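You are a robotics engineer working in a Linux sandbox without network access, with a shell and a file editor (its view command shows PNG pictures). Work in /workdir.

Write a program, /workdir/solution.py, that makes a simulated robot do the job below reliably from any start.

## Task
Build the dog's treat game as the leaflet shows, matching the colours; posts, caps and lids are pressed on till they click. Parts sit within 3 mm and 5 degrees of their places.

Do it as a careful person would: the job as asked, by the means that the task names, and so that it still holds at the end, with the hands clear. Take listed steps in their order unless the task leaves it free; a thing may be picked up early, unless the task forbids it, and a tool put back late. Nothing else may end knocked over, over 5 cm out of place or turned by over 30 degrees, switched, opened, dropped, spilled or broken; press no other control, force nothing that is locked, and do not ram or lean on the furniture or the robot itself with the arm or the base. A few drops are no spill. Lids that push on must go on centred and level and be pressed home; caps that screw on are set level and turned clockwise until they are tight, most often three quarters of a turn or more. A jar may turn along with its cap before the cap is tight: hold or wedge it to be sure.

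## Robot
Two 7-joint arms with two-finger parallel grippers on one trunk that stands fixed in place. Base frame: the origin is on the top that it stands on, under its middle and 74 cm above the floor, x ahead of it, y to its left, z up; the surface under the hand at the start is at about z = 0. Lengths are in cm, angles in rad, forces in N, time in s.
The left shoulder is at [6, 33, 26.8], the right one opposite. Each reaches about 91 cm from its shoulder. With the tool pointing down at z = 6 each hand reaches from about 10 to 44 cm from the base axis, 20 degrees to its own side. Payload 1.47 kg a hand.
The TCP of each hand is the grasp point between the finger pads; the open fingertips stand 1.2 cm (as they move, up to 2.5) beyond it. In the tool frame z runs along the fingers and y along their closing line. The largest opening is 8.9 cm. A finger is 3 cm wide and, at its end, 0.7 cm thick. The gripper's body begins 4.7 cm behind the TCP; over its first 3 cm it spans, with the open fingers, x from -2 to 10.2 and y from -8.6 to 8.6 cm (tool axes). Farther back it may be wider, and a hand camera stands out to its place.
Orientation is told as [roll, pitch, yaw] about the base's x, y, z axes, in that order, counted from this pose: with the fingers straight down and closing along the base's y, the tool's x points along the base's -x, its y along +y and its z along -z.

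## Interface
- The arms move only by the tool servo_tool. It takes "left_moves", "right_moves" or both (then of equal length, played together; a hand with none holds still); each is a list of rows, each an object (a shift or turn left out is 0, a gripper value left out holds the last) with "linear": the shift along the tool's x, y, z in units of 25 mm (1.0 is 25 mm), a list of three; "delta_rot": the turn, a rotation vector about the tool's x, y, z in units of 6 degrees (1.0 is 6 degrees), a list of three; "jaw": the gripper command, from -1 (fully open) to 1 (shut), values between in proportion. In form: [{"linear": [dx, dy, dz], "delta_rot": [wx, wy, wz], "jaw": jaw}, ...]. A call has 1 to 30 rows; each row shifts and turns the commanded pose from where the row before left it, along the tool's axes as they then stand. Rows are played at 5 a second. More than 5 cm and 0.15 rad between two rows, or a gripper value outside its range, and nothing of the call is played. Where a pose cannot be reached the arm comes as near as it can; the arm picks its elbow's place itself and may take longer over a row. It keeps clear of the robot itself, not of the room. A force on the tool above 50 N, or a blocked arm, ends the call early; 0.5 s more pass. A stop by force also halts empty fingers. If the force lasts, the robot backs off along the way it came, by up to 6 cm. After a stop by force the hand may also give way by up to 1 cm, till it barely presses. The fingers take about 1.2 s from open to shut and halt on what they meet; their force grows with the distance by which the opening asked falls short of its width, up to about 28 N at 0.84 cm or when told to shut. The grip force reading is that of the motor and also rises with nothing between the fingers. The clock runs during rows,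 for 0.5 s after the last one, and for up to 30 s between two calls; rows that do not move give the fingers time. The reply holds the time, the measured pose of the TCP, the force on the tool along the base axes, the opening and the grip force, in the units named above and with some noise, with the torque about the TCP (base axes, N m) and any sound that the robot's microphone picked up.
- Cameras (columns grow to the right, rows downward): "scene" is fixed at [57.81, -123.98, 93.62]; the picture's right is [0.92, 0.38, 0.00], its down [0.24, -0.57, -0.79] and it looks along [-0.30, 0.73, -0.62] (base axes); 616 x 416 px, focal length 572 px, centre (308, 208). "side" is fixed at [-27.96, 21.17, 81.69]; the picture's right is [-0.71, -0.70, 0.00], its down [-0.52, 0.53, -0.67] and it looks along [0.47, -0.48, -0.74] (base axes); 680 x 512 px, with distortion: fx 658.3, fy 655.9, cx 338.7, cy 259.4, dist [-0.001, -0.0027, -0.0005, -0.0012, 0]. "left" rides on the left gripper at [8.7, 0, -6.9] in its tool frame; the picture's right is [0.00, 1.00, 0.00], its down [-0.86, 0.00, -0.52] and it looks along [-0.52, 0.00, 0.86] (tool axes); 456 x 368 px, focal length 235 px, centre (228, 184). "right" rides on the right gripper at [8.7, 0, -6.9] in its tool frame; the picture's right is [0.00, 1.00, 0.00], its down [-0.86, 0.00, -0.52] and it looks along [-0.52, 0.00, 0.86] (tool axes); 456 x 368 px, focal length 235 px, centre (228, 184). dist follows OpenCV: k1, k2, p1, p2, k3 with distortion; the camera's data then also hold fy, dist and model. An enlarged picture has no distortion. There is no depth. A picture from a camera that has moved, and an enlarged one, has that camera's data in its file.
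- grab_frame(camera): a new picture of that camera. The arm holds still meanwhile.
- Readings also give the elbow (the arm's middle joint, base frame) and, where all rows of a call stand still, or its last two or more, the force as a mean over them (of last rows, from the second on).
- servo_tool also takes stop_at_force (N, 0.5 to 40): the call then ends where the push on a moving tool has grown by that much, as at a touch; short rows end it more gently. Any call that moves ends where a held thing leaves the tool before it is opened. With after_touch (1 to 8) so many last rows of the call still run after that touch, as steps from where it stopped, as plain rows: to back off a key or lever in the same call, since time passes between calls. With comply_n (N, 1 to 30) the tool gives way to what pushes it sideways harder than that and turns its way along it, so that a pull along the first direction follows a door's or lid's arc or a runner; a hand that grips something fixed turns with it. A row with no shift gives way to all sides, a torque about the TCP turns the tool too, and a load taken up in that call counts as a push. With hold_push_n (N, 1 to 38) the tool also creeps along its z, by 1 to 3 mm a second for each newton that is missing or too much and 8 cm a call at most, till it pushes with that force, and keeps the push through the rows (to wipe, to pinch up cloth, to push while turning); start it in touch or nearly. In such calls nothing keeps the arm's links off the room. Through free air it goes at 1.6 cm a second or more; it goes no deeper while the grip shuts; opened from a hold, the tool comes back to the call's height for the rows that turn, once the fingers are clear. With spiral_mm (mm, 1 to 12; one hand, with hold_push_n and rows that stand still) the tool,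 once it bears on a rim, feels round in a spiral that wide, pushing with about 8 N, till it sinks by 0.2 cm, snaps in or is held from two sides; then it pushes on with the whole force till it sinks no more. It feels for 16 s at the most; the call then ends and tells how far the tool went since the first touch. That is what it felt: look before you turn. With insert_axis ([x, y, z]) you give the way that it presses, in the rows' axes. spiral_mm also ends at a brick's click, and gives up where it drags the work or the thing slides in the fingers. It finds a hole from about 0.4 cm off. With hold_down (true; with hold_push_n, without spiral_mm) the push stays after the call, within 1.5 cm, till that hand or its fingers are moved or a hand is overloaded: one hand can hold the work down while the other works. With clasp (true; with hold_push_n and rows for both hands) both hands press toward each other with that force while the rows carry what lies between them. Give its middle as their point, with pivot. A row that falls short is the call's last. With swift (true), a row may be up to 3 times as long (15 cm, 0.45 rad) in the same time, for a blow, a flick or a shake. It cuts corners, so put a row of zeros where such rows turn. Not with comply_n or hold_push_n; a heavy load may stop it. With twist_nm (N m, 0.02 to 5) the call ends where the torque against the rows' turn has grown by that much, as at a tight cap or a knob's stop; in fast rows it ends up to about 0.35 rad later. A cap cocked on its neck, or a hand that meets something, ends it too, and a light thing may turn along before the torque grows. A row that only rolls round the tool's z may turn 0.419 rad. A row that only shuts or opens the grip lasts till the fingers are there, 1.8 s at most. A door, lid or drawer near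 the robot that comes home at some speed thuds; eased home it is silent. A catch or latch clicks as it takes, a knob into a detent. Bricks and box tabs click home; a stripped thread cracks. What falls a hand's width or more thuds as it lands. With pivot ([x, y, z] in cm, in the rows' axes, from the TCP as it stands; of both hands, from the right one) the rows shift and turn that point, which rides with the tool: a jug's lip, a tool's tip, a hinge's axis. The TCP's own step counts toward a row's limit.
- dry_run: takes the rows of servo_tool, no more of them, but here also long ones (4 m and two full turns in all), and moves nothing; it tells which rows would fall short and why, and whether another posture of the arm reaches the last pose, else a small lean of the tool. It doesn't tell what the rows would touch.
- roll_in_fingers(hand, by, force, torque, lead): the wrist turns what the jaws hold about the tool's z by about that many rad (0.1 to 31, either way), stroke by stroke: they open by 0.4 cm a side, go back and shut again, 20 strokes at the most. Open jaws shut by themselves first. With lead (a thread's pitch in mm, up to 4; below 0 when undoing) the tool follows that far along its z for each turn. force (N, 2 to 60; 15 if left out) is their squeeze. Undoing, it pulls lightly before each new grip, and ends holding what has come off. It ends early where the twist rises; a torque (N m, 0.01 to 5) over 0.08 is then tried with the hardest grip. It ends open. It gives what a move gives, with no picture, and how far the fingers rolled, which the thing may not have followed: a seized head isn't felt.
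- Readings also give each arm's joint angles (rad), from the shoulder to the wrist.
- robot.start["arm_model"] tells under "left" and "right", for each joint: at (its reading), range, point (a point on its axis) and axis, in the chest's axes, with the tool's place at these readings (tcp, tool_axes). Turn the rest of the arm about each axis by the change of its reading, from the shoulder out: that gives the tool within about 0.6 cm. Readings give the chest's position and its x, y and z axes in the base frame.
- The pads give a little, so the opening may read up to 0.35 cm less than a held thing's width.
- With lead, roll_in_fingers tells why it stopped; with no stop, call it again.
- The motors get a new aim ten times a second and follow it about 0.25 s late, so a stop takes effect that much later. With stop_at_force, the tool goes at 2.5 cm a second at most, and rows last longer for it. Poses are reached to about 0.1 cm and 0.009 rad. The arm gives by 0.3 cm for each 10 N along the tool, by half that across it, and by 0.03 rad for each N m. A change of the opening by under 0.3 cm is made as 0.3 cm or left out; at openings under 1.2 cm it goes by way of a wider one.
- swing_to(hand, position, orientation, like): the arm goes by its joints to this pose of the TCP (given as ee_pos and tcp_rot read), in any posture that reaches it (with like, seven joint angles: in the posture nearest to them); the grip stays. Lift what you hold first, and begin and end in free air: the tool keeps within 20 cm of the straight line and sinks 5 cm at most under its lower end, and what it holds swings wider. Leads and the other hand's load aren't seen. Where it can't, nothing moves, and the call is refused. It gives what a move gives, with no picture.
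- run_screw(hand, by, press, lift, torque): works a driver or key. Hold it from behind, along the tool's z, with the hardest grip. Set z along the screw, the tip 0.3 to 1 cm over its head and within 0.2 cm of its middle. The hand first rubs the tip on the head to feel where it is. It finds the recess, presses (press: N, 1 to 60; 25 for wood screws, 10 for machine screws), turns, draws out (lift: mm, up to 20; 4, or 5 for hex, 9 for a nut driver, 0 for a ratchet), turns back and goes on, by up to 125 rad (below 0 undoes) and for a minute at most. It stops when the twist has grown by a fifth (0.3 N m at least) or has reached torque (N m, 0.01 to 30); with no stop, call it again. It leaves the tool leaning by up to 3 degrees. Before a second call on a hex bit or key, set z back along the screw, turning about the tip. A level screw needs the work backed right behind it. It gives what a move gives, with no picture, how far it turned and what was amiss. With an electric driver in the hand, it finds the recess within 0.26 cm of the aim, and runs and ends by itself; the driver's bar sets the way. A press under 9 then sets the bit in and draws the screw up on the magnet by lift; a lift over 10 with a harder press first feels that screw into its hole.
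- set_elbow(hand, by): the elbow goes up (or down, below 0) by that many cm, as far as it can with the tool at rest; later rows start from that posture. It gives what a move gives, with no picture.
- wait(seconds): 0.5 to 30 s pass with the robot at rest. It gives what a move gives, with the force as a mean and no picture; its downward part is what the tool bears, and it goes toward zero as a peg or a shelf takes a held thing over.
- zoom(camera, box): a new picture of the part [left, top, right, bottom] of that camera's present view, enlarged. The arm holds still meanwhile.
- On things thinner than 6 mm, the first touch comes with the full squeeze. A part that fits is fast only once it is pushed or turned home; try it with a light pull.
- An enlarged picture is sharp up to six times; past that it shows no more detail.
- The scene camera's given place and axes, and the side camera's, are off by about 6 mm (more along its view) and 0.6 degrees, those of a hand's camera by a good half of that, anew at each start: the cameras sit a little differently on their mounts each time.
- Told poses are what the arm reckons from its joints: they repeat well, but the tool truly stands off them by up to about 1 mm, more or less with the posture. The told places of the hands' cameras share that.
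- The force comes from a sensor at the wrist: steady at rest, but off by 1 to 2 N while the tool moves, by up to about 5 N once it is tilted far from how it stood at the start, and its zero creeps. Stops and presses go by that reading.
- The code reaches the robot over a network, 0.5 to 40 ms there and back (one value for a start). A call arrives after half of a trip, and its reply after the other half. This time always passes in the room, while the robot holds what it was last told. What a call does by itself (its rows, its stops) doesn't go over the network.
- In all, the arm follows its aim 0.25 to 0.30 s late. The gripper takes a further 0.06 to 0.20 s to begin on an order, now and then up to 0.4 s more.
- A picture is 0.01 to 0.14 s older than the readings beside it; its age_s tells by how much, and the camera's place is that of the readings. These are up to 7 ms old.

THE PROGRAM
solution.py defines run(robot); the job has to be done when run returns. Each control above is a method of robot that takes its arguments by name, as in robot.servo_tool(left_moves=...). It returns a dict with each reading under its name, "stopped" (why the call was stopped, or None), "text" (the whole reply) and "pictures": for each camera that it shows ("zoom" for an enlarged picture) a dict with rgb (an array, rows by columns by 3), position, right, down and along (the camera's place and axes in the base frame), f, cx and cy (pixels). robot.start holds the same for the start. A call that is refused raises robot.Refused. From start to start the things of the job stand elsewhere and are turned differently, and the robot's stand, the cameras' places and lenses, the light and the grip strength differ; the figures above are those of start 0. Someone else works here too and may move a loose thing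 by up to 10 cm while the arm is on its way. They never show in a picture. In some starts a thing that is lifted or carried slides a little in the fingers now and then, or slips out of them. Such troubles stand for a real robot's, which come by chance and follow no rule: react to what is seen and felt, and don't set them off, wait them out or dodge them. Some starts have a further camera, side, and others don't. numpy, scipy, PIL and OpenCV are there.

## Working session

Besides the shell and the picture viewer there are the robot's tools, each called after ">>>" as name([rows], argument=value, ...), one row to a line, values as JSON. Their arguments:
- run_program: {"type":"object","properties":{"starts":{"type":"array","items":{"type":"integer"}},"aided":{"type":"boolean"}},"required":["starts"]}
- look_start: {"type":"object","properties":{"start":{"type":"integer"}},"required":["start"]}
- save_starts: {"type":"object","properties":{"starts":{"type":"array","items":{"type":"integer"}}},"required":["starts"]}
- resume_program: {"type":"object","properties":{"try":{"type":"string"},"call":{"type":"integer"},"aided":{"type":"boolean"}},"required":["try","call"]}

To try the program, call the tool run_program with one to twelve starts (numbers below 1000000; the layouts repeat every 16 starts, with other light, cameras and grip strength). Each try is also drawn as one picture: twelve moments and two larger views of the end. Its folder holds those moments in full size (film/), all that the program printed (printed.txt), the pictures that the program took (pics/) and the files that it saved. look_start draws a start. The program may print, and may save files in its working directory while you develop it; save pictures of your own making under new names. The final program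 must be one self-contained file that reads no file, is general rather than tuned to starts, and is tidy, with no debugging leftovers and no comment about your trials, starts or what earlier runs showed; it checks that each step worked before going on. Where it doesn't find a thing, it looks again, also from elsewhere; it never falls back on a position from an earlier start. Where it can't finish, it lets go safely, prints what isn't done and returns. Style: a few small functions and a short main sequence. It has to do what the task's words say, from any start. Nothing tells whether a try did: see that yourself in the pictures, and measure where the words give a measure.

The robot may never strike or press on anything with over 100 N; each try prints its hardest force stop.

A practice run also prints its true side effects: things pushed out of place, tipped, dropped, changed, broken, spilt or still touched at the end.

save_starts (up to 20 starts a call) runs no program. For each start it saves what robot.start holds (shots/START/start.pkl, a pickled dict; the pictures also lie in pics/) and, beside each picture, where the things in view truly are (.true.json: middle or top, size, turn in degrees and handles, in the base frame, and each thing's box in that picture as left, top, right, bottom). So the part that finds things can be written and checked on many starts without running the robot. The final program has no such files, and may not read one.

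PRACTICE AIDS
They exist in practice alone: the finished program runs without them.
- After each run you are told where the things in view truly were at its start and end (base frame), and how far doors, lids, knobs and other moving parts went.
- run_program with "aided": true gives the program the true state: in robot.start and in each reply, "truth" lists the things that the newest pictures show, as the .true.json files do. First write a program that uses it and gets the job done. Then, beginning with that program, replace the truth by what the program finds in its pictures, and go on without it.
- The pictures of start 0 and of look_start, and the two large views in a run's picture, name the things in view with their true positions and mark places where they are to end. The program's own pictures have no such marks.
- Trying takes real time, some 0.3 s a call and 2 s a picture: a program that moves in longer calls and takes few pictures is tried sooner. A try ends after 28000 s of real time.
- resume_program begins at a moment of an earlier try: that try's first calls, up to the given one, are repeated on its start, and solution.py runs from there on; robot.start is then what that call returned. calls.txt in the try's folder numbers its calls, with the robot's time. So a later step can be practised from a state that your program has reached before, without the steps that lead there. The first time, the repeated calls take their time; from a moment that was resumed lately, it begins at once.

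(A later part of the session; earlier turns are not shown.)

```bash
cd /workdir && wc -l src/*.py && cat dev/build.py && cat src/f_plan.py
```

```text
   85 src/a_geometry.py
  180 src/b_kit.py
  266 src/c_vision.py
  176 src/d_arm.py
  196 src/e_bench.py
  179 src/f_plan.py
  311 src/g_steps.py
 1393 total
import sys,glob
s=''.join(open(f).read() for f in sorted(glob.glob('/workdir/src/*.py')))
if 'final' in sys.argv: s=''.join(l for l in s.splitlines(True) if not l.rstrip().endswith('#D'))
else: s+=open('/workdir/dev/debug.py').read()
for f in sys.argv[1:]:
    if f.endswith('.py'): s+='\n\n'+open(f).read()
open('/workdir/solution.py','w').write(s); compile(s,'solution.py','exec'); print(len(s.splitlines()),'lines')


# ---------------------------------------------------------------- planning

@dataclass
class Plan:
    arm: Arm
    grasp: np.ndarray       # the tool's pose at the part
    release: np.ndarray     # the tool's pose at the part's new place
    move: str               # 'build' it in, 'stand' it on the table, or 'push' or 'drag' it into the open


def width_of(part):
    """A cup is taken by its knob while it stands, else by its rim."""
    return 5. if part.name == 'cup' and not part.upright() else part.kind.width


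def tilt_of(up):
    """The tilt of the hand at which this direction in the tool's frame points up."""
    return np.arctan2(up[0], -up[2])


def lowest_tip(T, gap):
    return moved(T, box(*finger_boxes(gap)[0]))[:, 2].min()


def grasps(part):
    """Yields poses of the tool that take the part, each with a cost."""
    frame, width, grips = part.pose, width_of(part), [part.kind.grip]
    if not part.upright():
        grips = {'post': (9., 4.), 'tube': (7.8, 2.3)}.get(part.name, [0.25])[:1 if frame[2, 2] < -0.7 else 2]
    if frame[2, 2] < -0.7 and part.name != 'cup':
        frame = frame @ shift(z=part.height) @ turn(x=np.pi)
    if part.name in ('post', 'cap'):
        yaws = np.arange(0, 2 * np.pi, np.pi / 2)
    elif part.name == 'tube' and part.upright():
        yaws = [half + off for half in (0, np.pi) for off in (0, 0.3, -0.3)]
    else:
        yaws = np.arange(0, 2 * np.pi, np.pi / 6) + (heading_of(frame[2]) if abs(frame[2, 2]) < 0.99 else 0)
    for grip, yaw, tilt in product(grips, yaws, (0, 0.15, -0.15, 0.3, -0.3, 0.45, -0.52, 0.6, 0.75, 0.9, 1.05)):
        T = frame @ turn(z=yaw) @ hand_pose((0, 0, 0), 0)
        angle = wrap(tilt - tilt_of(T[2]))
        if abs(T[2, 1]) > 0.45 or abs(angle) > 2.2:
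            continue
        tips = (1.2 * np.sin(angle), 0, grip + 1.4 * abs(np.sin(angle)) + max(0, -np.cos(angle)))
        T = frame @ turn(z=yaw) @ hand_pose(tips, 0, angle) @ shift(z=-tip_depth(width))
        T = shift(z=max(0, part.lowest() + 0.25 - lowest_tip(T, width))) @ T
        askew = abs(np.sin(2 * yaw)) if part.name == 'tube' and part.upright() else 0
        yield T, 10 * abs(tilt) + 10 * abs(T[2, 1]) + 2 * askew + 0.5 * (grips[0] - grip)


def before(grasp):
    return grasp @ shift(z=-9)


def into_game(bench, part, grasp):
    """The poses of the tool that put the part, so grasped, in its place, each with a cost."""
    held = inv(grasp) @ part.pose
    if not part.upright() or abs(tilt_of(held[:, 2])) > part.kind.most_tilt:
        return []
    return [(T @ inv(held), 0) for T in alike(part, bench.seat(part))]


def free_places(bench, part, arm):
    """The best few places on the table where the hand has room to tilt far both ways, each with a cost."""
    seat, places = bench.seat(part)[:3, 3], []
    builder = min(bench.arms, key=lambda other: norm(other.shoulder - seat))
    for radius, azimuth in product((36, 42, 49), arm.sign * np.arange(-arm.INWARD, 1.7, 0.14)):
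        spot = arm.from_polar(radius, azimuth, 0)[:3, 3]
        room = min(outside(other.hull(), spot + (0, 0, 1)).max() for other in bench.others(part))
        if room > 5 and not bench.unseen(spot + lathe((0, 0), (4, 0), (8, 0), n=8)).any():
            cost = (max(0, 10 - room) + 0.05 * norm(spot - part.centre()) + 0.05 * norm(spot - seat)
                    + max(0, norm(spot - builder.shoulder) - 56))
            for twist in (1.3, -1.3, 0)[:3 if radius > 45 else 2]:
                place = arm.from_polar(radius, azimuth, 0, twist)
                tilted = [shift(z=3) @ place @ turn(y=tilt) for tilt in (-0.52, 1.05)]
                more = sum(arm.strain(T) + bench.crowding(arm, T, 7, part) for T in tilted)
                places.append((place, cost + more + abs(twist)))
    return sorted(places, key=lambda place: place[1])[:8]


def onto_table(part, grasp, places):
    """Yields poses of the tool that set the part down, turned toward upright as far as the hand can, with costs."""
    held, now = inv(grasp) @ part.pose, tilt_of(grasp[2])
    needed = wrap(tilt_of(held[:, 2]) - now)
    for turned in (needed, 0, np.pi / 2, -np.pi / 2):
        tilt, left = now + turned, abs(wrap(needed - turned))
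        T = hand_pose((0, 0, 0), 0, tilt)
        height = -moved(T @ held, part.corners)[:, 2].min()
        fall = max(0, 0.15 - height - lowest_tip(T, width_of(part)))
        facing = turn(z=np.pi * (wrap(needed - turned) < -0.5))     # so that the next turn goes the roomy way
        if -1.1 < tilt < 1.1 and fall < 0.8 and (turned == needed or left < abs(needed) + 0.01 > 0.5):
            for place, cost in places:
                release = shift(z=height + fall) @ place @ facing @ turn(y=tilt)
                yield release, cost + 12 * left + 5 * fall + 2 * abs(tilt)


def best_lift(bench, part, settled, move, limit):
    """The way to lift the part with the most room and the least strain; once settled, the hand would rather stay."""
    takes = [(cost + arm.strain(T) + 3 * arm.parked - 10 * (settled and unlike(arm.pose, before(T)) < 1), arm, T)
             for T, cost in grasps(part) for arm in bench.arms]
    places = lru_cache(lambda arm: free_places(bench, part, arm))
    best, least, width = None, np.inf, width_of(part)
    for cost, arm, grasp in sorted(takes, key=lambda take: take[0]):
        if cost < min(least, limit):
            cost += max(bench.crowding(arm, T, width + 2, part) for T in (grasp, before(grasp)))
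        if cost < min(least, limit):
            releases = into_game(bench, part, grasp) if move == 'build' else onto_table(part, grasp, places(arm))
            for release, more in releases:
                total = cost + more + arm.strain(release)
                if total < least:
                    total += bench.crowding(arm, release, width + 1, part)
                if total < least:
                    best, least = Plan(arm, grasp, release, move), total
    if best: best.total = least  #D
    return best


def free_ways(bench, part):
    """Yields shifts that take the part past the other things and into the open, each with a cost."""
    corners = moved(part.pose, part.corners) + (0, 0, 0.4 if part.lowest() < 1.5 else 1.2)    # it may lie in a well
    for bearing, length in product(np.arange(0, 2 * np.pi, np.pi / 8), (7, 13)):
        way = moved(turn(z=bearing), (length, 0, 0))
        swept = np.vstack([corners + way * share for share in np.linspace(0.2, 1, 8)])
        if all(room > 0 for _, room in bench.in_the_way(swept, part)):
            spot, footprint = (part.centre() + way) * (1, 1, 0), (corners + way) * (1, 1, 0) + (0, 0, 1)
            room = min(outside(other.hull(), footprint).max(1).min() for other in bench.others(part))
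            unknown = bench.unseen(np.vstack([spot + lathe((4, 0), (8, 0), n=8), spot - way / 2 + square(3, 0)]))
            reach = min(norm(spot - arm.shoulder) for arm in bench.arms)
            yield way, 4 * max(0, 6 - room) + 3 * unknown.sum() + 0.3 * length + max(0, abs(reach - 42) - 12)


def touches(part, way):
    """Yields poses of the shut fingertips behind the part, or on its top if that is low and flat, with costs."""
    corners, ahead = moved(part.pose, part.corners), way / norm(way)
    middle, top = part.centre() * (1, 1, 0), corners[:, 2].max()
    back = ((corners - middle) @ ahead).min()
    tips = [('push', middle + ahead * (back - gap) + (0, 0, z))
            for gap in (1.4, 2.3) for z in (part.lowest() + 0.7, BOARD_TOP + 0.4) if part.lowest() < z < top - 0.7]
    if top - part.lowest() < 4.2:
        tips.append(('drag', middle + (0, 0, top + 0.5)))
    for (move, tip), yaw, tilt in product(tips, np.arange(0, 2 * np.pi, np.pi / 4), (0, 0.3, 0.6)):
        T = hand_pose(tip + (0, 0, 1.5 * np.sin(tilt)), heading_of(way) + yaw, tilt) @ shift(z=-tip_depth(0))
        yield move, T, 10 * tilt + 3 * abs(np.sin(2 * yaw)) + 5 * (move == 'drag')


def best_slide(bench, part, settled):
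    """The best way to get the part into the open without taking hold of it."""
    slides = [(cost + more + 3 * arm.parked, Plan(arm, T, shift(*way) @ T, move))
              for way, cost in free_ways(bench, part) for move, T, more in touches(part, way) for arm in bench.arms]
    best, least = None, np.inf
    for cost, plan in sorted(slides, key=lambda slide: slide[0]):
        arm, poses = plan.arm, [before(plan.grasp), *np.linspace(plan.grasp, plan.release, 9)]
        if cost < least and outside(part.hull(), moved(plan.grasp, hand_points(0))).max(1).min() > 0.3:
            cost += arm.strain(plan.grasp) + arm.strain(plan.release)
            if cost < least and all(bench.crowding(arm, T, 0, part) < min(CLASH / 2, least - cost) for T in poses):
                best, least = plan, cost + max(bench.crowding(arm, T, 0, part) for T in poses)
    if best: best.total = least  #D
    return best


def plan_move(bench, part, settled):
    """Plans to take the part to its place; failing that, to stand it on a better spot or to slide it to one."""
    for planner, *options in ((best_lift, 'build', CLASH), (best_lift, 'stand', CLASH), (best_slide,),
                              (best_lift, 'build', np.inf), (best_lift, 'stand', np.inf)):
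        for _ in range(8):
            plan = planner(bench, part, settled, *options)
            if not plan:
                break
            arm = bench.use(plan.arm)
            there = [*arm.arc(arm.pose, before(plan.grasp), 32), plan.grasp]
            down = [shift(z=z) @ plan.release for z in (12, 9, 6, 3, 0)]
            onward = arm.arc(plan.grasp, down[0], 26) + down[1:] if options else [plan.release]
            if arm.reaches(there + onward):
                log('plan', part, arm.side, plan.total, plan.move, arm.polar(plan.grasp), arm.polar(plan.release))  #D
                return plan
            arm.beyond.append(plan.release if arm.reaches(there) else plan.grasp)
            log('no reach', arm.side, plan.total, arm.polar(plan.grasp), arm.polar(plan.release), arm.beyond[-1] is plan.grasp)  #D
    raise Trouble('no hand can move it')
```

```bash
cd /workdir && cat src/g_steps.py
```

```text
# ---------------------------------------------------------------- the steps

def aim(bench, part):
    """Brings an open hand over the part and returns a plan that rests on a close look at it."""
    plan = plan_move(bench, part, settled=False)
    for _ in range(4):
        arm = plan.arm
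        if plan.move in ('push', 'drag'):
            return plan
        if plan.move == 'build' and not arm.calibrated:
            bench.calibrate(arm)
        arm.grip(width_of(part) + 2)
        arm.travel(before(plan.grasp))
        view = arm.look()
        if not bench.find(part, [view], part.centre(), 13):
            raise Trouble('it is not where it was')
        for other in bench.others(part)[1:]:
            if not other.base and view.sees(other) > 0.8:
                bench.find(other, [view], other.centre(), 12)
        close = arm.zoom(view, moved(part.pose, part.corners))
        share = fit(part, [close], bench.others(part), ON_TABLE, reach=0.4)
        orient(part, [close])
        log_fit(bench, part, [close], share)  #D
        plan = plan_move(bench, part, settled=True)
        if share > 0.4 and plan.arm is arm and unlike(arm.pose, before(plan.grasp)) < 1:
            return plan
    raise Trouble('it was not made out')


def pick(bench, part, plan):
    """Takes the part, if a last look still shows it between the fingers, and lifts it a little."""
    arm, width, expected = plan.arm, width_of(part), part.pose
    arm.grip(width + 2)
    arm.go(before(plan.grasp))
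    arm.go(plan.grasp @ shift(z=-4), stop_at_force=6)
    share = fit(part, [arm.look()], bench.others(part), ON_TABLE)
    change, part.pose = norm(part.centre() - moved(expected, part.middle)), expected
    log('last look', share, change)  #D
    if share < 0.3 or change > 0.6:
        raise Trouble('it is not where it was')
    arm.go(plan.grasp, step=0.5, stop_at_force=5)
    arm.grip(0)
    if abs(arm.gap - width) > 0.45:
        arm.fail(plan.grasp, f'the fingers closed to {arm.gap:.1f} cm')
    held, part.taken_from = inv(arm.pose) @ part.pose, part.pose
    arm.load, arm.held = part, shift(y=-moved(held, (0, 0, inv(held)[2, 3]))[1]) @ held
    if arm.move(shift(z=3) @ arm.pose, step=1, stop_at_force=8):
        arm.load = None
        arm.fail(plan.grasp, 'it is stuck')


def carry(bench, part, goal):
    """Carries the part just high enough to clear the kit, and higher where the way was not seen to be free."""
    arm = bench.arm
    height = 17 + norm(moved(arm.held, part.corners), axis=1).max()
    if any(bench.crowding(arm, T, part.kind.width, part) > 1 for T in arm.arc(arm.pose, goal, height)[:-1]):
        height = 33
    log('carry', height)  #D
    arm.travel(goal, height)


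def let_go(arm, room):
    arm.load = None
    arm.grip(arm.gap + room)
    arm.go(arm.pose @ shift(z=-4), shift(z=4) @ arm.pose @ shift(z=-4.5), step=2, within=np.inf)


def set_down(bench, part, release):
    arm = bench.arm
    carry(bench, part, shift(z=9) @ release)
    arm.raise_elbow()
    arm.go(shift(z=3) @ release, step=2, stop_at_force=6)
    arm.move(shift(z=-0.3) @ release, step=0.25, stop_at_force=2.5)
    log('set down', (arm.pose - release)[:3, 3], arm.joints)  #D
    part.pose = release @ arm.held
    part.settle(0.7)
    let_go(arm, 1.6)


def mate_of(bench, part):
    """The post that a cap goes on, or the tube that a lid goes on."""
    name = {'cap': 'post', 'lid': 'tube'}.get(part.name)
    return next((other for other in bench.parts if other.name == name and other.place[0, 3] == part.place[0, 3]), None)


def sight(bench, part):
    """From above its place, measures how the part lies in the hand and where exactly it has to go."""
    arm, mate = bench.arm, mate_of(bench, part)
    view = arm.look()
    slid = [shift(z=-way) @ part.pose for way in np.arange(0, part.height - part.kind.grip, 0.8)]
    close = arm.zoom(view, np.vstack([moved(T, part.corners) for T in slid]))
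    spread = ROLLS_IN_HAND if part.name == 'tube' else IN_HAND
    share = fit_best(part, slid, [close], bench.others(part), spread, axes=arm.pose)
    if part.name == 'post':
        orient(part, [close])
    log_fit(bench, part, [close], share, inv(arm.pose) @ part.pose, arm.held)  #D
    if share < 0.4 or not part.upright():
        raise Trouble('it was not made out in the hand')
    arm.held = inv(arm.pose) @ part.pose
    below = arm.zoom(view, moved(bench.seat(part), square(3, part.kind.depth)))
    if not bench.fit_board([view, below], spread=(1, 1, 0.1, 0.003, 0.003, 0.1)):
        raise Trouble('the board is not where it was')
    if part.name in ('post', 'cup'):
        fit(bench.board, [below], bench.others(bench.board), (0.2, 0.2, 0.01, 0.001, 0.001, 0.001), 0.2)
        log_fit(bench, bench.board, [below], 0.)  #D
    seat = bench.seat(part)
    if mate:
        share = fit(mate, [below], bench.others(mate), (0.3, 0.3, 0.03, 0.02, 0.003, 0.01), 0.4, seat)
        log_fit(bench, mate, [below], share, inv(bench.seat(mate)) @ mate.pose)  #D
        if share > 0.4:
            seat[:2, 3] = moved(mate.pose, (0, 0, mate.height))[:2]
    return seat


def insert(arm, part, seat, attempt):
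    """Dips one edge of the leaning part in, draws it against the wall, rights it and lowers it."""
    kind, held = part.kind, arm.held
    if kind.symmetry:
        seat = max(alike(part, seat), key=lambda T: np.trace(T.T[:3, :3] @ (arm.pose @ held)[:3, :3]))
    else:
        held = held @ turn(z=heading_of((inv(arm.pose @ held) @ seat)[:, 0]))
    ways = [(1, 0, 0), (-1, 0, 0)] if part.name == 'lid' else list(square(0.5 ** 0.5, 0))
    inward = 1 if arm.stretch(seat @ inv(held))[0] > 35 else -1
    way = np.array(sorted(ways, key=lambda way: inward * norm(moved(seat, way) - arm.shoulder))[attempt % 2])
    edge, lean = shift(*way * abs(kind.edge)), 0.11 * bool(kind.edge)
    start, wall, dip = (-0.4, 0.25, -0.45 - 0.07 * part.height) if attempt else (-0.25, 0.18, -0.45)
    mouth = seat @ shift(z=kind.depth) @ edge

    def at(lean, aside, height):
        return (mouth @ shift(*way * aside * np.sign(kind.edge)) @ shift(z=height)
                @ turn(*np.cross((0, 0, 1), way) * lean) @ inv(held @ edge))

    def height():
        return (inv(mouth) @ arm.pose @ held @ edge)[2, 3]

    def where(what):  #D
        T = inv(mouth) @ arm.pose @ held @ edge  #D
        log(what, way, T[:3, 3] * 10, np.degrees(turn_of(T)))  #D
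    arm.go(at(0, 0, height()), at(0, 0, 4), at(lean, start, 2), step=2)
    arm.go(at(lean, start, 0.5), step=0.5, stop_at_force=10)
    where('over')  #D
    if kind.edge:
        arm.move(at(lean, start, dip), step=0.1, stop_at_force=3)
        where('dipped')  #D
        dip = height()
        arm.move(at(lean, wall, dip), at(0, wall, dip), step=0.1, bend=0.02, stop_at_force=10)
        where('righted')  #D
    arm.move(at(0, 0, min(height(), 0.5) - 0.1), at(0, 0, -kind.depth - 0.4), step=0.2,
             stop_at_force=15 if kind.press_gap else 4)
    where('lowered')  #D
    return height() < min(-0.5 * kind.depth, 0.6 - kind.depth)


def put_in(bench, part, release):
    """Brings the held part to its place in the game."""
    arm, clicks = bench.arm, bench.arm.clicks
    back = release[:3, 2] / release[2, 2] if part.kind.press_gap else np.array([0, 0, 1])
    above = shift(*back * part.kind.hover) @ shift(z=part.kind.depth) @ release
    carry(bench, part, above)
    for attempt in range(4):
        if insert(arm, part, sight(bench, part), attempt):
            part.rest_on(bench.board)
            part.clicked = arm.clicks > clicks
            return let_go(arm, 1.2)
        arm.go(shift(z=above[2, 3] - arm.pose[2, 3]) @ arm.pose, above, step=2)
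        arm.call('wait', seconds=4)     # a tube that was touched swings for a while
    arm.fail(release, 'it did not go in')


def press_home(bench, part):
    """Presses on the part with the fingertips, harder each time, till it clicks."""
    arm, gap, clicks = bench.arm, part.kind.press_gap, bench.arm.clicks
    top = np.r_[moved(part.pose, (0, 0, part.height))[:2], part.kind.seat + part.height]
    row = heading_of(bench.board.pose[:, 0])
    quarter = np.pi / 2 * round(wrap(heading_of(arm.pose[:, 0]) - row) / (np.pi / 2))
    home = hand_pose(top + (0, 0, tip_depth(gap)), row + quarter)
    arm.grip(gap)
    arm.travel(shift(z=2) @ home, arm.pose[2, 3])
    for force in (22, 32, 40):
        arm.move(shift(z=-1.8) @ home, step=0.2, stop_at_force=force)
        log('pressed', force, arm.pose[2, 3] - home[2, 3], arm.clicks - clicks)  #D
        if arm.clicks > clicks:
            break
    part.presses += 1
    part.clicked = arm.clicks > clicks
    arm.go(shift(z=6) @ home, step=2, within=np.inf)


def seen_in_place(bench, part, views):
    part.pose = seat = min(alike(part, bench.seat(part)), key=lambda T: norm(T - part.pose))
    share = fit(part, views, bench.others(part), SEATED, reach=0.4)
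    log_fit(bench, part, views, share)  #D
    good, part.pose = share > 0.5 and bench.in_place(part, 0.5, np.radians(5)), seat
    return good


def slide(bench, part, plan):
    """Pushes or drags the part into the open with the shut fingertips, and sees where it has got to."""
    arm = plan.arm
    arm.grip(0)
    arm.travel(before(plan.grasp))
    arm.go(plan.grasp, step=0.5, stop_at_force=5)
    if plan.move == 'drag':
        arm.play([{}] * 9 + rows_along([arm.pose, plan.release], step=0.7, bend=0.1), hold_push_n=6)
    else:
        arm.move(plan.release, step=0.5, stop_at_force=8)
    log('slid', (arm.pose - plan.release)[:3, 3])  #D
    part.pose = shift(*(arm.pose - plan.grasp)[:2, 3]) @ part.pose
    withdraw(bench)
    locate(bench, part)


def move_on(bench, part):
    """Takes the part to its place, or one step nearer to that."""
    plan = aim(bench, part)
    if plan.move != 'build':
        plan.arm.mishaps.append(plan.grasp)     # so that a move that did not help is not made again
    if plan.move in ('push', 'drag'):
        return slide(bench, part, plan)
    pick(bench, part, plan)
    (put_in if plan.move == 'build' else set_down)(bench, part, plan.release)


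def build_in(bench, part):
    """Puts the part in its place, presses it home and checks it there."""
    log('=====', part)  #D
    for _ in range(6):
        if not part.base:
            move_on(bench, part)
    if not part.base:
        raise Trouble('it did not stand up')
    if part.kind.press_gap and not part.clicked:
        press_home(bench, part)
    arm = bench.arm
    view = arm.look()
    bench.fit_board([view])
    if not seen_in_place(bench, part, [arm.zoom(view, moved(bench.seat(part), part.corners))]):
        raise Trouble('it does not sit in its place')
    if part.kind.press_gap and not part.clicked:
        if part.presses < 3:
            raise Trouble('it did not click')
        print(f'{part}: it is pressed right down, but no click was heard')
    arm.rise(26)
    arm.raise_elbow()
    part.done = True


def withdraw(bench):
    """After trouble: lifts the hand clear, and puts back what it still holds."""
    arm = bench.arm
    arm.call('wait', seconds=1.5)
    if not arm.load and 0.5 < arm.gap < 7:
        arm.grip(arm.gap + 1.5)
    if arm.pose[2, 3] < 28:
        arm.move(arm.pose @ shift(z=0 if arm.load else -4), step=2)
        arm.rise(31)
    arm.untangle()
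    arm.raise_elbow()
    if arm.load:
        set_down(bench, arm.load, arm.load.taken_from @ inv(arm.held))


def persist(bench, step, part=None, tries=8):
    """Does the step, starting afresh after any trouble; tells whether it got done."""
    for arm in bench.arms:
        arm.mishaps, arm.beyond = [], []
    for attempt in range(tries + 1):
        try:
            if attempt:
                withdraw(bench)
            if attempt < tries:
                if part and (attempt or part.pose is None):
                    locate(bench, part)
                step(bench, part) if part else step(bench)
                return True
        except Trouble as trouble:
            print(f'{part or "the kit"}: {trouble}')
            log_trouble(bench, part, trouble)  #D
    return False


def check(bench):
    """Takes a last look from two sides, and marks as lost what has left its place."""
    bench.arm.grip(0)
    bench.look_at_board()
    views = bench.close_ups(moved(bench.board.pose, box((-14.5, 14.5), (-8.5, 8.5), (0, 14))))
    bench.fit_board(views)
    lost = [part for part in bench.parts if part.name not in ('post', 'tube') and not seen_in_place(bench, part, views)]
    log('out of place', *lost)  #D
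    for part in lost:
        part.base, part.local, part.done = None, None, False


def clear_hands(bench):
    bench.use(bench.arm).park(bench.board.centre())


def run(robot):
    bench = Bench(robot)
    if persist(bench, survey, tries=3):
        for _ in range(3):
            if not all(part.done or persist(bench, build_in, part) for part in bench.parts):
                break
            persist(bench, check, tries=2)
            if all(part.done for part in bench.parts):
                break
        persist(bench, clear_hands, tries=2)
    missing = [str(part) for part in bench.parts if not part.done]
    print('Not done: ' + ', '.join(missing) if missing else 'The game is built.')
```

```bash
cd /workdir && cat src/a_geometry.py src/b_kit.py src/d_arm.py
```

```text
"""Builds the dog's treat game: posts, tubes, caps, lids and cups, in the leaflet's order.

Lengths are in cm, angles in rad. A pose is a 4 x 4 matrix.
"""
from dataclasses import dataclass
from functools import lru_cache
from itertools import product

import cv2
import numpy as np
from numpy.linalg import inv, norm
from scipy.optimize import least_squares
from scipy.spatial import ConvexHull
from scipy.spatial.transform import Rotation


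# ---------------------------------------------------------------- geometry

def pose(position=(0, 0, 0), turn=(0, 0, 0)):
    """The pose with this position and this rotation vector."""
    T = np.eye(4)
    T[:3, :3], T[:3, 3] = Rotation.from_rotvec(turn).as_matrix(), position
    return T


def shift(x=0., y=0., z=0.):
    return pose((x, y, z))


def turn(x=0., y=0., z=0.):
    return pose(turn=(x, y, z))


def turn_of(T):
    return Rotation.from_matrix(T[:3, :3]).as_rotvec()


def heading_of(direction):
    return np.arctan2(direction[1], direction[0])


def moved(T, points):
    return np.asarray(points) @ T[:3, :3].T + T[:3, 3]


def unlike(A, B):
    """How much two poses differ: 1 for 15 cm, or for 20 degrees."""
    return norm((A - B)[:3, 3]) / 15 + norm((A - B)[:3, :3]) / 0.5


def wrap(angle):
    return (angle + np.pi) % (2 * np.pi) - np.pi


def box(xs, ys, zs):
    return np.array(list(product(xs, ys, zs)), float)


def lathe(*rings, n=36):
    """Points on circles about z, each given as (radius, height)."""
    a = np.arange(n) * 2 * np.pi / n
    return np.vstack([np.c_[r * np.cos(a), r * np.sin(a), np.full(n, z)] for r, z in rings])


def faces_of(points):
    """The planes that bound the points' convex hull."""
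    return np.unique(ConvexHull(points).equations.round(3), axis=0)


def outside(faces, points):
    """How far each point lies outside each plane."""
    return points @ faces[:, :3].T + faces[:, 3]


def hides(faces, eye, points):
    """Whether that convex solid is in the way from the eye to each point."""
    a, b = outside(faces, eye), outside(faces, points)
    crossing = a / (a - b + 1e-12)
    return np.where(a >= b, crossing, 0).max(1) < np.minimum(np.where(a < b, crossing, 1).min(1), 1)


def hand_pose(position, heading, tilt=0.):
    """Fingers down, the camera's side toward heading; tilt leans the fingers that way."""
    return pose(position, (0, 0, heading)) @ turn(x=np.pi) @ turn(y=tilt)



# ---------------------------------------------------------------- the kit and the hand
# A part's frame has its origin in the middle of its foot, z up and x along its slot or pins.
# The board's x runs along the row of sockets.

SOCKETS = {'red': -9.6, 'yellow': 0., 'blue': 9.6}
SOCKET_ROW, WELL_ROW, BOARD_TOP = 4., -4.32, 2.7


@dataclass
class Kind:
    symmetry: int           # turns about z that leave it the same; 0 for a round one
    width: float = 0.       # between the fingers
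    grip: float = 0.        # height down to which the fingertips take it
    seat: float = 0.        # height of its foot in the finished game
    depth: float = 0.       # how far it sinks from the first touch to there
    edge: float = 0.        # from its axis to the edge that goes in first; below 0 if it goes over its mate
    hover: float = 0.       # from this far above, the camera sees it and its place apart
    press_gap: float = 0.   # opening of the fingertips that press it home; 0 if it does not click
    most_tilt: float = 0.8  # of the hand that puts it in
    on_side: float = 90.    # its tilt, in degrees, when it has fallen over


KINDS = {
    'board': Kind(1),
    'post': Kind(2, 3.0, 9.0, 0.9, 1.8, 2.12, 12., 1.3),
    'tube': Kind(2, 4.4, 6.6, 4.1, 2.65, 0., 7.5),
    'cap': Kind(4, 3.8, 0.25, 11.7, 1.2, -2.2, 6.5, 1.3, most_tilt=0.65),
    'lid': Kind(0, 5.0, 0.25, 13.05, 1.05, -2.25, 8.5, 2.2, most_tilt=0.35),
    'cup': Kind(0, 1.86, 3.3, 1.9, 0.8, 2.5, 11., most_tilt=0.95, on_side=115.),
}


@dataclass
class Piece:
    """A convex solid, or a hole in one, whose outline is looked for in the pictures."""
    corners: np.ndarray
    colour: str
    hole: bool = False
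    shows: tuple = (True, False)    # whether it shows on a standing thing (True), on a lying one (False)


def square(half, *heights):
    return box((-half, half), (-half, half), heights)


def board_pieces(colour):
    pieces = [Piece(box((-14.5, 14.5), (-8.5, 8.5), (0.3, BOARD_TOP)), colour)]
    for name, x in SOCKETS.items():
        pieces += [Piece(square(half, BOARD_TOP) + (x, SOCKET_ROW, 0), name, hole)
                   for half, hole in ((2.2, False), (1.56, True))]
        pieces.append(Piece(lathe((2.63, BOARD_TOP)) + (x, WELL_ROW, 0), 'pale', hole=True))
    return pieces


def tube_pieces(colour):
    bosses = [moved(shift(z=6.5) @ turn(y=side * np.pi / 2), lathe((0.8, 2.15), (0.8, 3.1))) for side in (1, -1)]
    return [Piece(lathe((2.2, 0), (2.2, 0.8)), colour), Piece(lathe((2.2, 0), (2.2, 10)), colour, shows=(False,)),
            Piece(lathe((1.93, 10)), colour, hole=True, shows=(True,)),
            *[Piece(corners, colour, shows=(True,)) for corners in (lathe((2.2, 10)), *bosses)]]


SHAPES = {
    'board': board_pieces,
    'post': lambda colour: [Piece(square(1.486, 0.01, 11.99), colour)],
    'tube': tube_pieces,
    'cap': lambda colour: [Piece(square(1.885, 0.01, 1.99), colour)],
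    'lid': lambda colour: [Piece(lathe((2.5, 0), (2.5, 1.5)), colour)],
    'cup': lambda colour: [Piece(lathe((2.5, 0), (2.5, 1.2), (1.7, 3.1)), colour),
                           Piece(lathe((0.93, 3), (0.93, 4.6)), colour)],
}


def marks(name):
    """What the outline does not tell: a face's normal, points on a hollow in it and points beside them."""
    if name == 'post':
        cuts = [((0, 0, 1), box((-1.2, -0.9, 0.9, 1.2), [0], [12]))]
        cuts += [((x, 0, 0), box([1.5 * x], [0], (10.4, 10.8, 11.2, 11.6))) for x in (1, -1)]
        return [(normal, cut, cut + (0, 1, 0), cut - (0, 1, 0)) for normal, cut in cuts]
    if name == 'cap':
        ring = np.vstack([moved(turn(z=i * np.pi / 2), box([1], (-0.6, 0, 0.6), [0])) for i in range(4)])
        return [((0, 0, -1), 1.3 * ring, 1.72 * ring)]
    return [((0, 0, -1), lathe((1.95, 0)), lathe((2.36, 0)))] if name == 'lid' else []


class Thing:
    def __init__(self, name, colour, place=None):
        self.name, self.colour, self.kind = name, colour, KINDS[name]
        self.pieces = SHAPES[name](colour)
        self.corners = np.vstack([piece.corners for piece in self.pieces])
        self.middle, self.height = (self.corners.min(0) + self.corners.max(0)) / 2, self.corners[:, 2].max()
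        pins = box((-4.5, 4.5), (0,), (6.5,)) if name == 'tube' else self.corners[:0]
        self.faces = faces_of(np.vstack([self.corners, pins]))
        self.place = None if place is None else shift(*place, self.kind.seat)   # on the board
        self.local = self.base = None   # once it is built in, its base is the board and it moves with that
        self.taken_from = None          # its pose when it was last picked up
        self.presses, self.clicked, self.done = 0, False, False

    def __str__(self):
        return self.name if self.name in ('board', 'tube') else f'{self.colour} {self.name}'

    @property
    def pose(self):
        return self.base.pose @ self.local if self.base else self.local

    @pose.setter
    def pose(self, T):
        self.local = inv(self.base.pose) @ T if self.base else T

    def rest_on(self, base):
        self.base, self.pose = base, self.pose

    def centre(self):
        return moved(self.pose, self.middle)

    def upright(self):
        return self.pose[2, 2] > 0.9

    def lowest(self):
        return moved(self.pose, self.corners)[:, 2].min()

    def rests(self):
        """Poses in which it can lie on the table, with its middle over the origin."""
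        tilts = (0, self.kind.on_side, 180)[:3 if self.name == 'cup' else 2]
        poses = [turn(x=np.radians(tilt)) @ shift(*-self.middle) for tilt in tilts]
        return [shift(z=-moved(T, self.corners)[:, 2].min()) @ T for T in poses]

    def settle(self, tolerance):
        """Lays it flat on the table or the board, if it is within that angle of a pose in which it can lie."""
        up = self.pose[2, :3]
        side = np.pi / 2 * round(heading_of(up) / (np.pi / 2)) if self.name in ('post', 'cap') else heading_of(up)
        ups = [moved(turn(z=side) @ turn(y=tilt), (0, 0, 1)) for tilt in np.radians((0, self.kind.on_side, 180))]
        axis = np.cross(max(ups, key=up.dot), up)
        if norm(axis) < tolerance:
            self.pose = self.pose @ shift(*self.middle) @ turn(*axis) @ shift(*-self.middle)
        level = 0 if self.lowest() < 2 else BOARD_TOP
        if self.lowest() < level + 0.9:
            self.pose = shift(z=level - self.lowest()) @ self.pose

    def hull(self):
        return self.faces @ inv(self.pose)


def parts_in_order():
    sockets = [(colour, (x, SOCKET_ROW)) for colour, x in SOCKETS.items()]
    between = [(x / 2, SOCKET_ROW) for x in SOCKETS.values() if x]
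    return ([Thing('post', *socket) for socket in sockets] + [Thing('tube', 'pale', place) for place in between]
            + [Thing('cap', *socket) for socket in sockets] + [Thing('lid', 'orange', place) for place in between]
            + [Thing('cup', 'green', (x, WELL_ROW)) for x in SOCKETS.values()])


def alike(part, T):
    """The poses in which the part would look the same as at T."""
    n = part.kind.symmetry or 48
    return [T @ turn(z=2 * np.pi * i / n) for i in range(n)]


def tip_depth(gap):
    """How far the fingertips stand beyond the TCP."""
    return np.interp(gap, (1.8, 3.8, 5, 6.5, 8.9), (2.5, 2.4, 2.26, 1.97, 1.2))


def finger_boxes(gap):
    """The fingers as ranges of x, y and z in the tool's frame."""
    y, tip = gap / 2, tip_depth(gap)
    one = [((-1.5, 1.5), (y, y + 0.8), (tip - 1.7, tip)), ((-1.5, 1.5), (y, y + 1.9), (tip - 4.2, tip - 1.7)),
           ((-2, 2), (y, y + 4.2), (-8, tip - 4.7))]
    return one + [(xs, (-ys[1], -ys[0]), zs) for xs, ys, zs in one]


WRIST_POINTS = box((-4, 0, 4), np.linspace(-9.5, 9.5, 7), (-4, 0, 4))


@lru_cache
def hand_points(gap):
    """Points that fill the fingers, the hand's body and its camera."""
    body = [((-6.2, 4), (-6, 6), (-22, -7.7)), ((2, 10.2), (-2.2, 2.2), (-13, -4.7))]
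    return np.vstack([box(*(np.linspace(a, b, min(5, int((b - a) / 0.9) + 2)) for a, b in ranges))
                      for ranges in finger_boxes(gap) + body])


# ---------------------------------------------------------------- the arms

class Trouble(Exception):
    """A step did not work; it may be tried again after a new look."""


def rows_along(poses, step, bend):
    """Rows of servo_tool that lead through the poses, in whole mm and half degrees as the arm takes them."""
    rows, now = [], poses[0]
    for a, b in zip(poses, poses[1:]):
        change = inv(a) @ b
        n = int(max(norm(change[:3, 3]) / step, norm(turn_of(change)) / bend)) + 1
        for share in np.arange(1, n + 1) / n:
            rest = inv(now) @ a @ pose(change[:3, 3] * share, turn_of(change) * share)
            way, degrees = (rest[:3, 3] * 10).round() / 10, (np.degrees(turn_of(rest)) * 2).round() / 2
            rows.append({'linear': (way / 2.5).tolist(), 'delta_rot': (degrees / 6).tolist()})
            now = now @ pose(way, np.radians(degrees))
    return rows


class Arm:
    REACH = 63.5    # from the shoulder to the wrist
    INWARD = 1.3    # how far it can swing toward the middle and stay well clear of the trunk

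    def __init__(self, robot, side):
        self.robot, self.side = robot, side
        self.sign = 1 if side == 'left' else -1
        self.shoulder = np.array([6., 33. * self.sign, 0.])
        self.mount_error, self.calibrated, self.parked, self.clicks = np.eye(4), False, False, 0
        self.load = self.held = None    # what it holds, and the pose of that in the tool's frame
        self.mishaps = []               # poses at which something went wrong
        self.beyond = []                # poses that turned out to be out of reach
        self.read(robot.start)

    def read(self, reply):
        def reading(name):
            return np.array(reply[f'{self.side}_{name}'])
        self.pose = pose(reading('ee_pos'), Rotation.from_euler('xyz', reading('tcp_rot')).as_rotvec()) @ turn(y=np.pi)
        self.gap, self.joints = float(reading('finger_gap')), reading('joint angles')
        self.clicks += 'snap' in reply['text']
        log_reply(self, reply)  #D

    def call(self, control, **arguments):
        """Uses one of the robot's controls; returns why it was cut short, if it was."""
        try:
            reply = getattr(self.robot, control)(**arguments)
        except self.robot.Refused as refusal:
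            raise Trouble(str(refusal)) from refusal
        self.read(reply)
        if self.load and (self.gap < 1 or 'left the tool' in str(reply['stopped'])):
            self.load.pose, self.load = pose(self.pose[:3, 3] * (1, 1, 0)), None
            raise Trouble('it slipped out of the fingers')
        if self.load:
            self.load.pose = self.pose @ self.held
        return reply['stopped']

    def play(self, rows, **options):
        self.parked = False
        for i in range(0, len(rows), 30):
            stopped = self.call('servo_tool', **{self.side + '_moves': rows[i:i + 30]}, **options)
            if stopped:
                return stopped

    def move(self, *poses, step=3.5, bend=0.13, **options):
        return self.play(rows_along([self.pose, *poses], step, bend), **options)

    def go(self, *poses, within=0.8, **options):
        """Moves through free air, and makes sure of arriving."""
        stopped = self.move(*poses, **options)
        if stopped or norm((self.pose - poses[-1])[:3, 3]) > within:
            self.fail(poses[-1], stopped or f'the {self.side} hand fell short of its aim')

    def fail(self, T, reason):
        self.mishaps.append(T)
        raise Trouble(reason)

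    def grip(self, gap):
        self.play([{'jaw': float(np.clip(1 - 2 * gap / 8.9, -1, 1))}])

    def look(self):
        self.call('wait', seconds=0.6)
        return View(self.robot.grab_frame(camera=self.side)['pictures'][self.side], self)

    def zoom(self, view, points, margin=0.8):
        """An enlarged picture of these points; view is the camera's present one."""
        uv = np.clip(view.project(points), 0, view.size)
        span = np.ptp(uv, axis=0) + 2 * margin * view.scale(points.mean(0))
        size = view.size * np.clip((span / view.size).max(), 0.2, 1)
        corner = np.clip((uv.min(0) + uv.max(0) - size) / 2, 0, view.size - size)
        reply = self.robot.zoom(camera=self.side, box=[int(v) for v in (*corner, *(corner + size))])
        return View(reply['pictures']['zoom'], self)

    def polar(self, T):
        """Radius, azimuth and height about the shoulder; the wrist's twist; the fingers' lean."""
        x, y, z = T[:3, 3] - self.shoulder
        azimuth = np.arctan2(y, x)
        R = turn(z=-azimuth) @ T @ turn(x=np.pi)
        axis = np.cross((0, 0, 1), R[:3, 2])
        lean = axis * np.arccos(np.clip(R[2, 2], -1, 1)) / max(norm(axis), 1e-9)
        return np.r_[np.hypot(x, y), azimuth, z, turn_of(turn(*-lean) @ R)[2], lean[:2]]

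    def from_polar(self, radius, azimuth, z, twist=0., lean_x=0., lean_y=0.):
        return (pose(self.shoulder, (0, 0, azimuth)) @ pose((radius, 0, z), (lean_x, lean_y, 0))
                @ turn(z=twist) @ turn(x=np.pi))

    def clear_of_trunk(self, azimuth, margin=0.):
        return self.sign * np.clip(self.sign * azimuth, margin - self.INWARD, 2)

    def wrist(self, T):
        """The pose of the wrist's middle joint for this pose of the tool; it turns about its y."""
        W = T @ shift(z=-24.7)
        return W @ turn(z=heading_of((self.shoulder - W[:3, 3])[:2] @ W[:2, :3])) @ shift(x=7.6)

    def stretch(self, T):
        """How far out and how far up from the shoulder the wrist then is."""
        x, y, z = moved(turn(z=-heading_of(T[:3, 3] - self.shoulder)), self.wrist(T)[:3, 3] - self.shoulder)
        return np.sign(x) * np.hypot(x, y), z - 26.8

    def headroom(self, T):
        """How far the hand can rise from this pose."""
        out, up = self.stretch(T)
        return np.sqrt(max(self.REACH ** 2 - out ** 2, 0)) - up

    def strain(self, T):
        """A cost for poses that twist the wrist, stretch the arm, or fold it till the elbow must swing aside."""
        (out, up), twist = self.stretch(T), self.polar(T)[3]
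        swing = np.interp(np.hypot(out, up), (10.3, 12, 15), (0.6, 0.35, 0))
        x, y, _ = moved(T, [(0, 0, -8), (9, 0, -9)]).T     # the hand's body and its camera
        from_columns = min(np.hypot(x - self.shoulder[0], abs(y) - abs(self.shoulder[1])) - (13.8, 10))
        if (out < 7 or np.hypot(out, up) < 10.3 or abs(twist) + swing > 2.75 or self.headroom(T) < 15
                or from_columns < 0 or any(unlike(T, old) < 0.4 for old in self.beyond)):
            return np.inf
        mishaps = sum(max(0, 2 - unlike(T, old)) for old in self.mishaps)
        return 0.2 * twist ** 2 + 10 * swing + max(0, out - 48) / 10 + 3 * max(0, 1.5 - from_columns) + 4 * mishaps

    def arc(self, start, goal, height):
        """Poses that lead up to height, or as near as the arm can, round the shoulder and down to goal."""
        a, b = self.polar(start), self.polar(goal)
        if start is self.pose:
            wound = self.sign * self.joints[6]
            a[3] = wound + wrap(a[3] - wound)
        a[2], b[2] = max(a[2], height), max(b[2], height)
        poses = [self.from_polar(*v) for v in np.linspace(a, b, 9)]
        return [shift(z=min(0, self.headroom(T))) @ T for T in poses] + [goal]

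    def rise(self, height):
        self.move(shift(z=max(0, min(height - self.pose[2, 3], self.headroom(self.pose)))) @ self.pose, step=2.5)

    def travel(self, goal, height=32., **options):
        if abs(self.joints[2]) > 0.4:
            self.raise_elbow()
        self.go(*self.arc(self.pose, goal, height), **options)

    def reaches(self, poses):
        rows = rows_along([self.pose, *poses], step=100, bend=3)
        try:
            return 'every row is in reach' in self.robot.dry_run(**{self.side + '_moves': rows})['text']
        except self.robot.Refused:
            return False

    def raise_elbow(self):
        self.call('set_elbow', hand=self.side, by=30)

    def untangle(self):
        """Swings back to the plain posture if the upper arm or the wrist has turned over."""
        if max(abs(self.joints[[2, 4]])) > 1.7:
            azimuth = self.clear_of_trunk(self.polar(self.pose)[1])
            self.call('swing_to', hand=self.side, position=self.from_polar(38, azimuth, 42)[:3, 3].tolist(),
                      orientation=[0, 0, wrap(azimuth + np.pi)], like=[azimuth, -0.3, 0, 1.6, 0, 1.9, 0])

    def park(self, away_from):
        spots = [self.from_polar(28, azimuth * self.sign, 45) for azimuth in (0.25, 0.7, 1.2)]
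        self.travel(next((T for T in spots if norm((T[:3, 3] - away_from)[:2]) > 36), spots[-1]), height=42)
        self.parked = True
```

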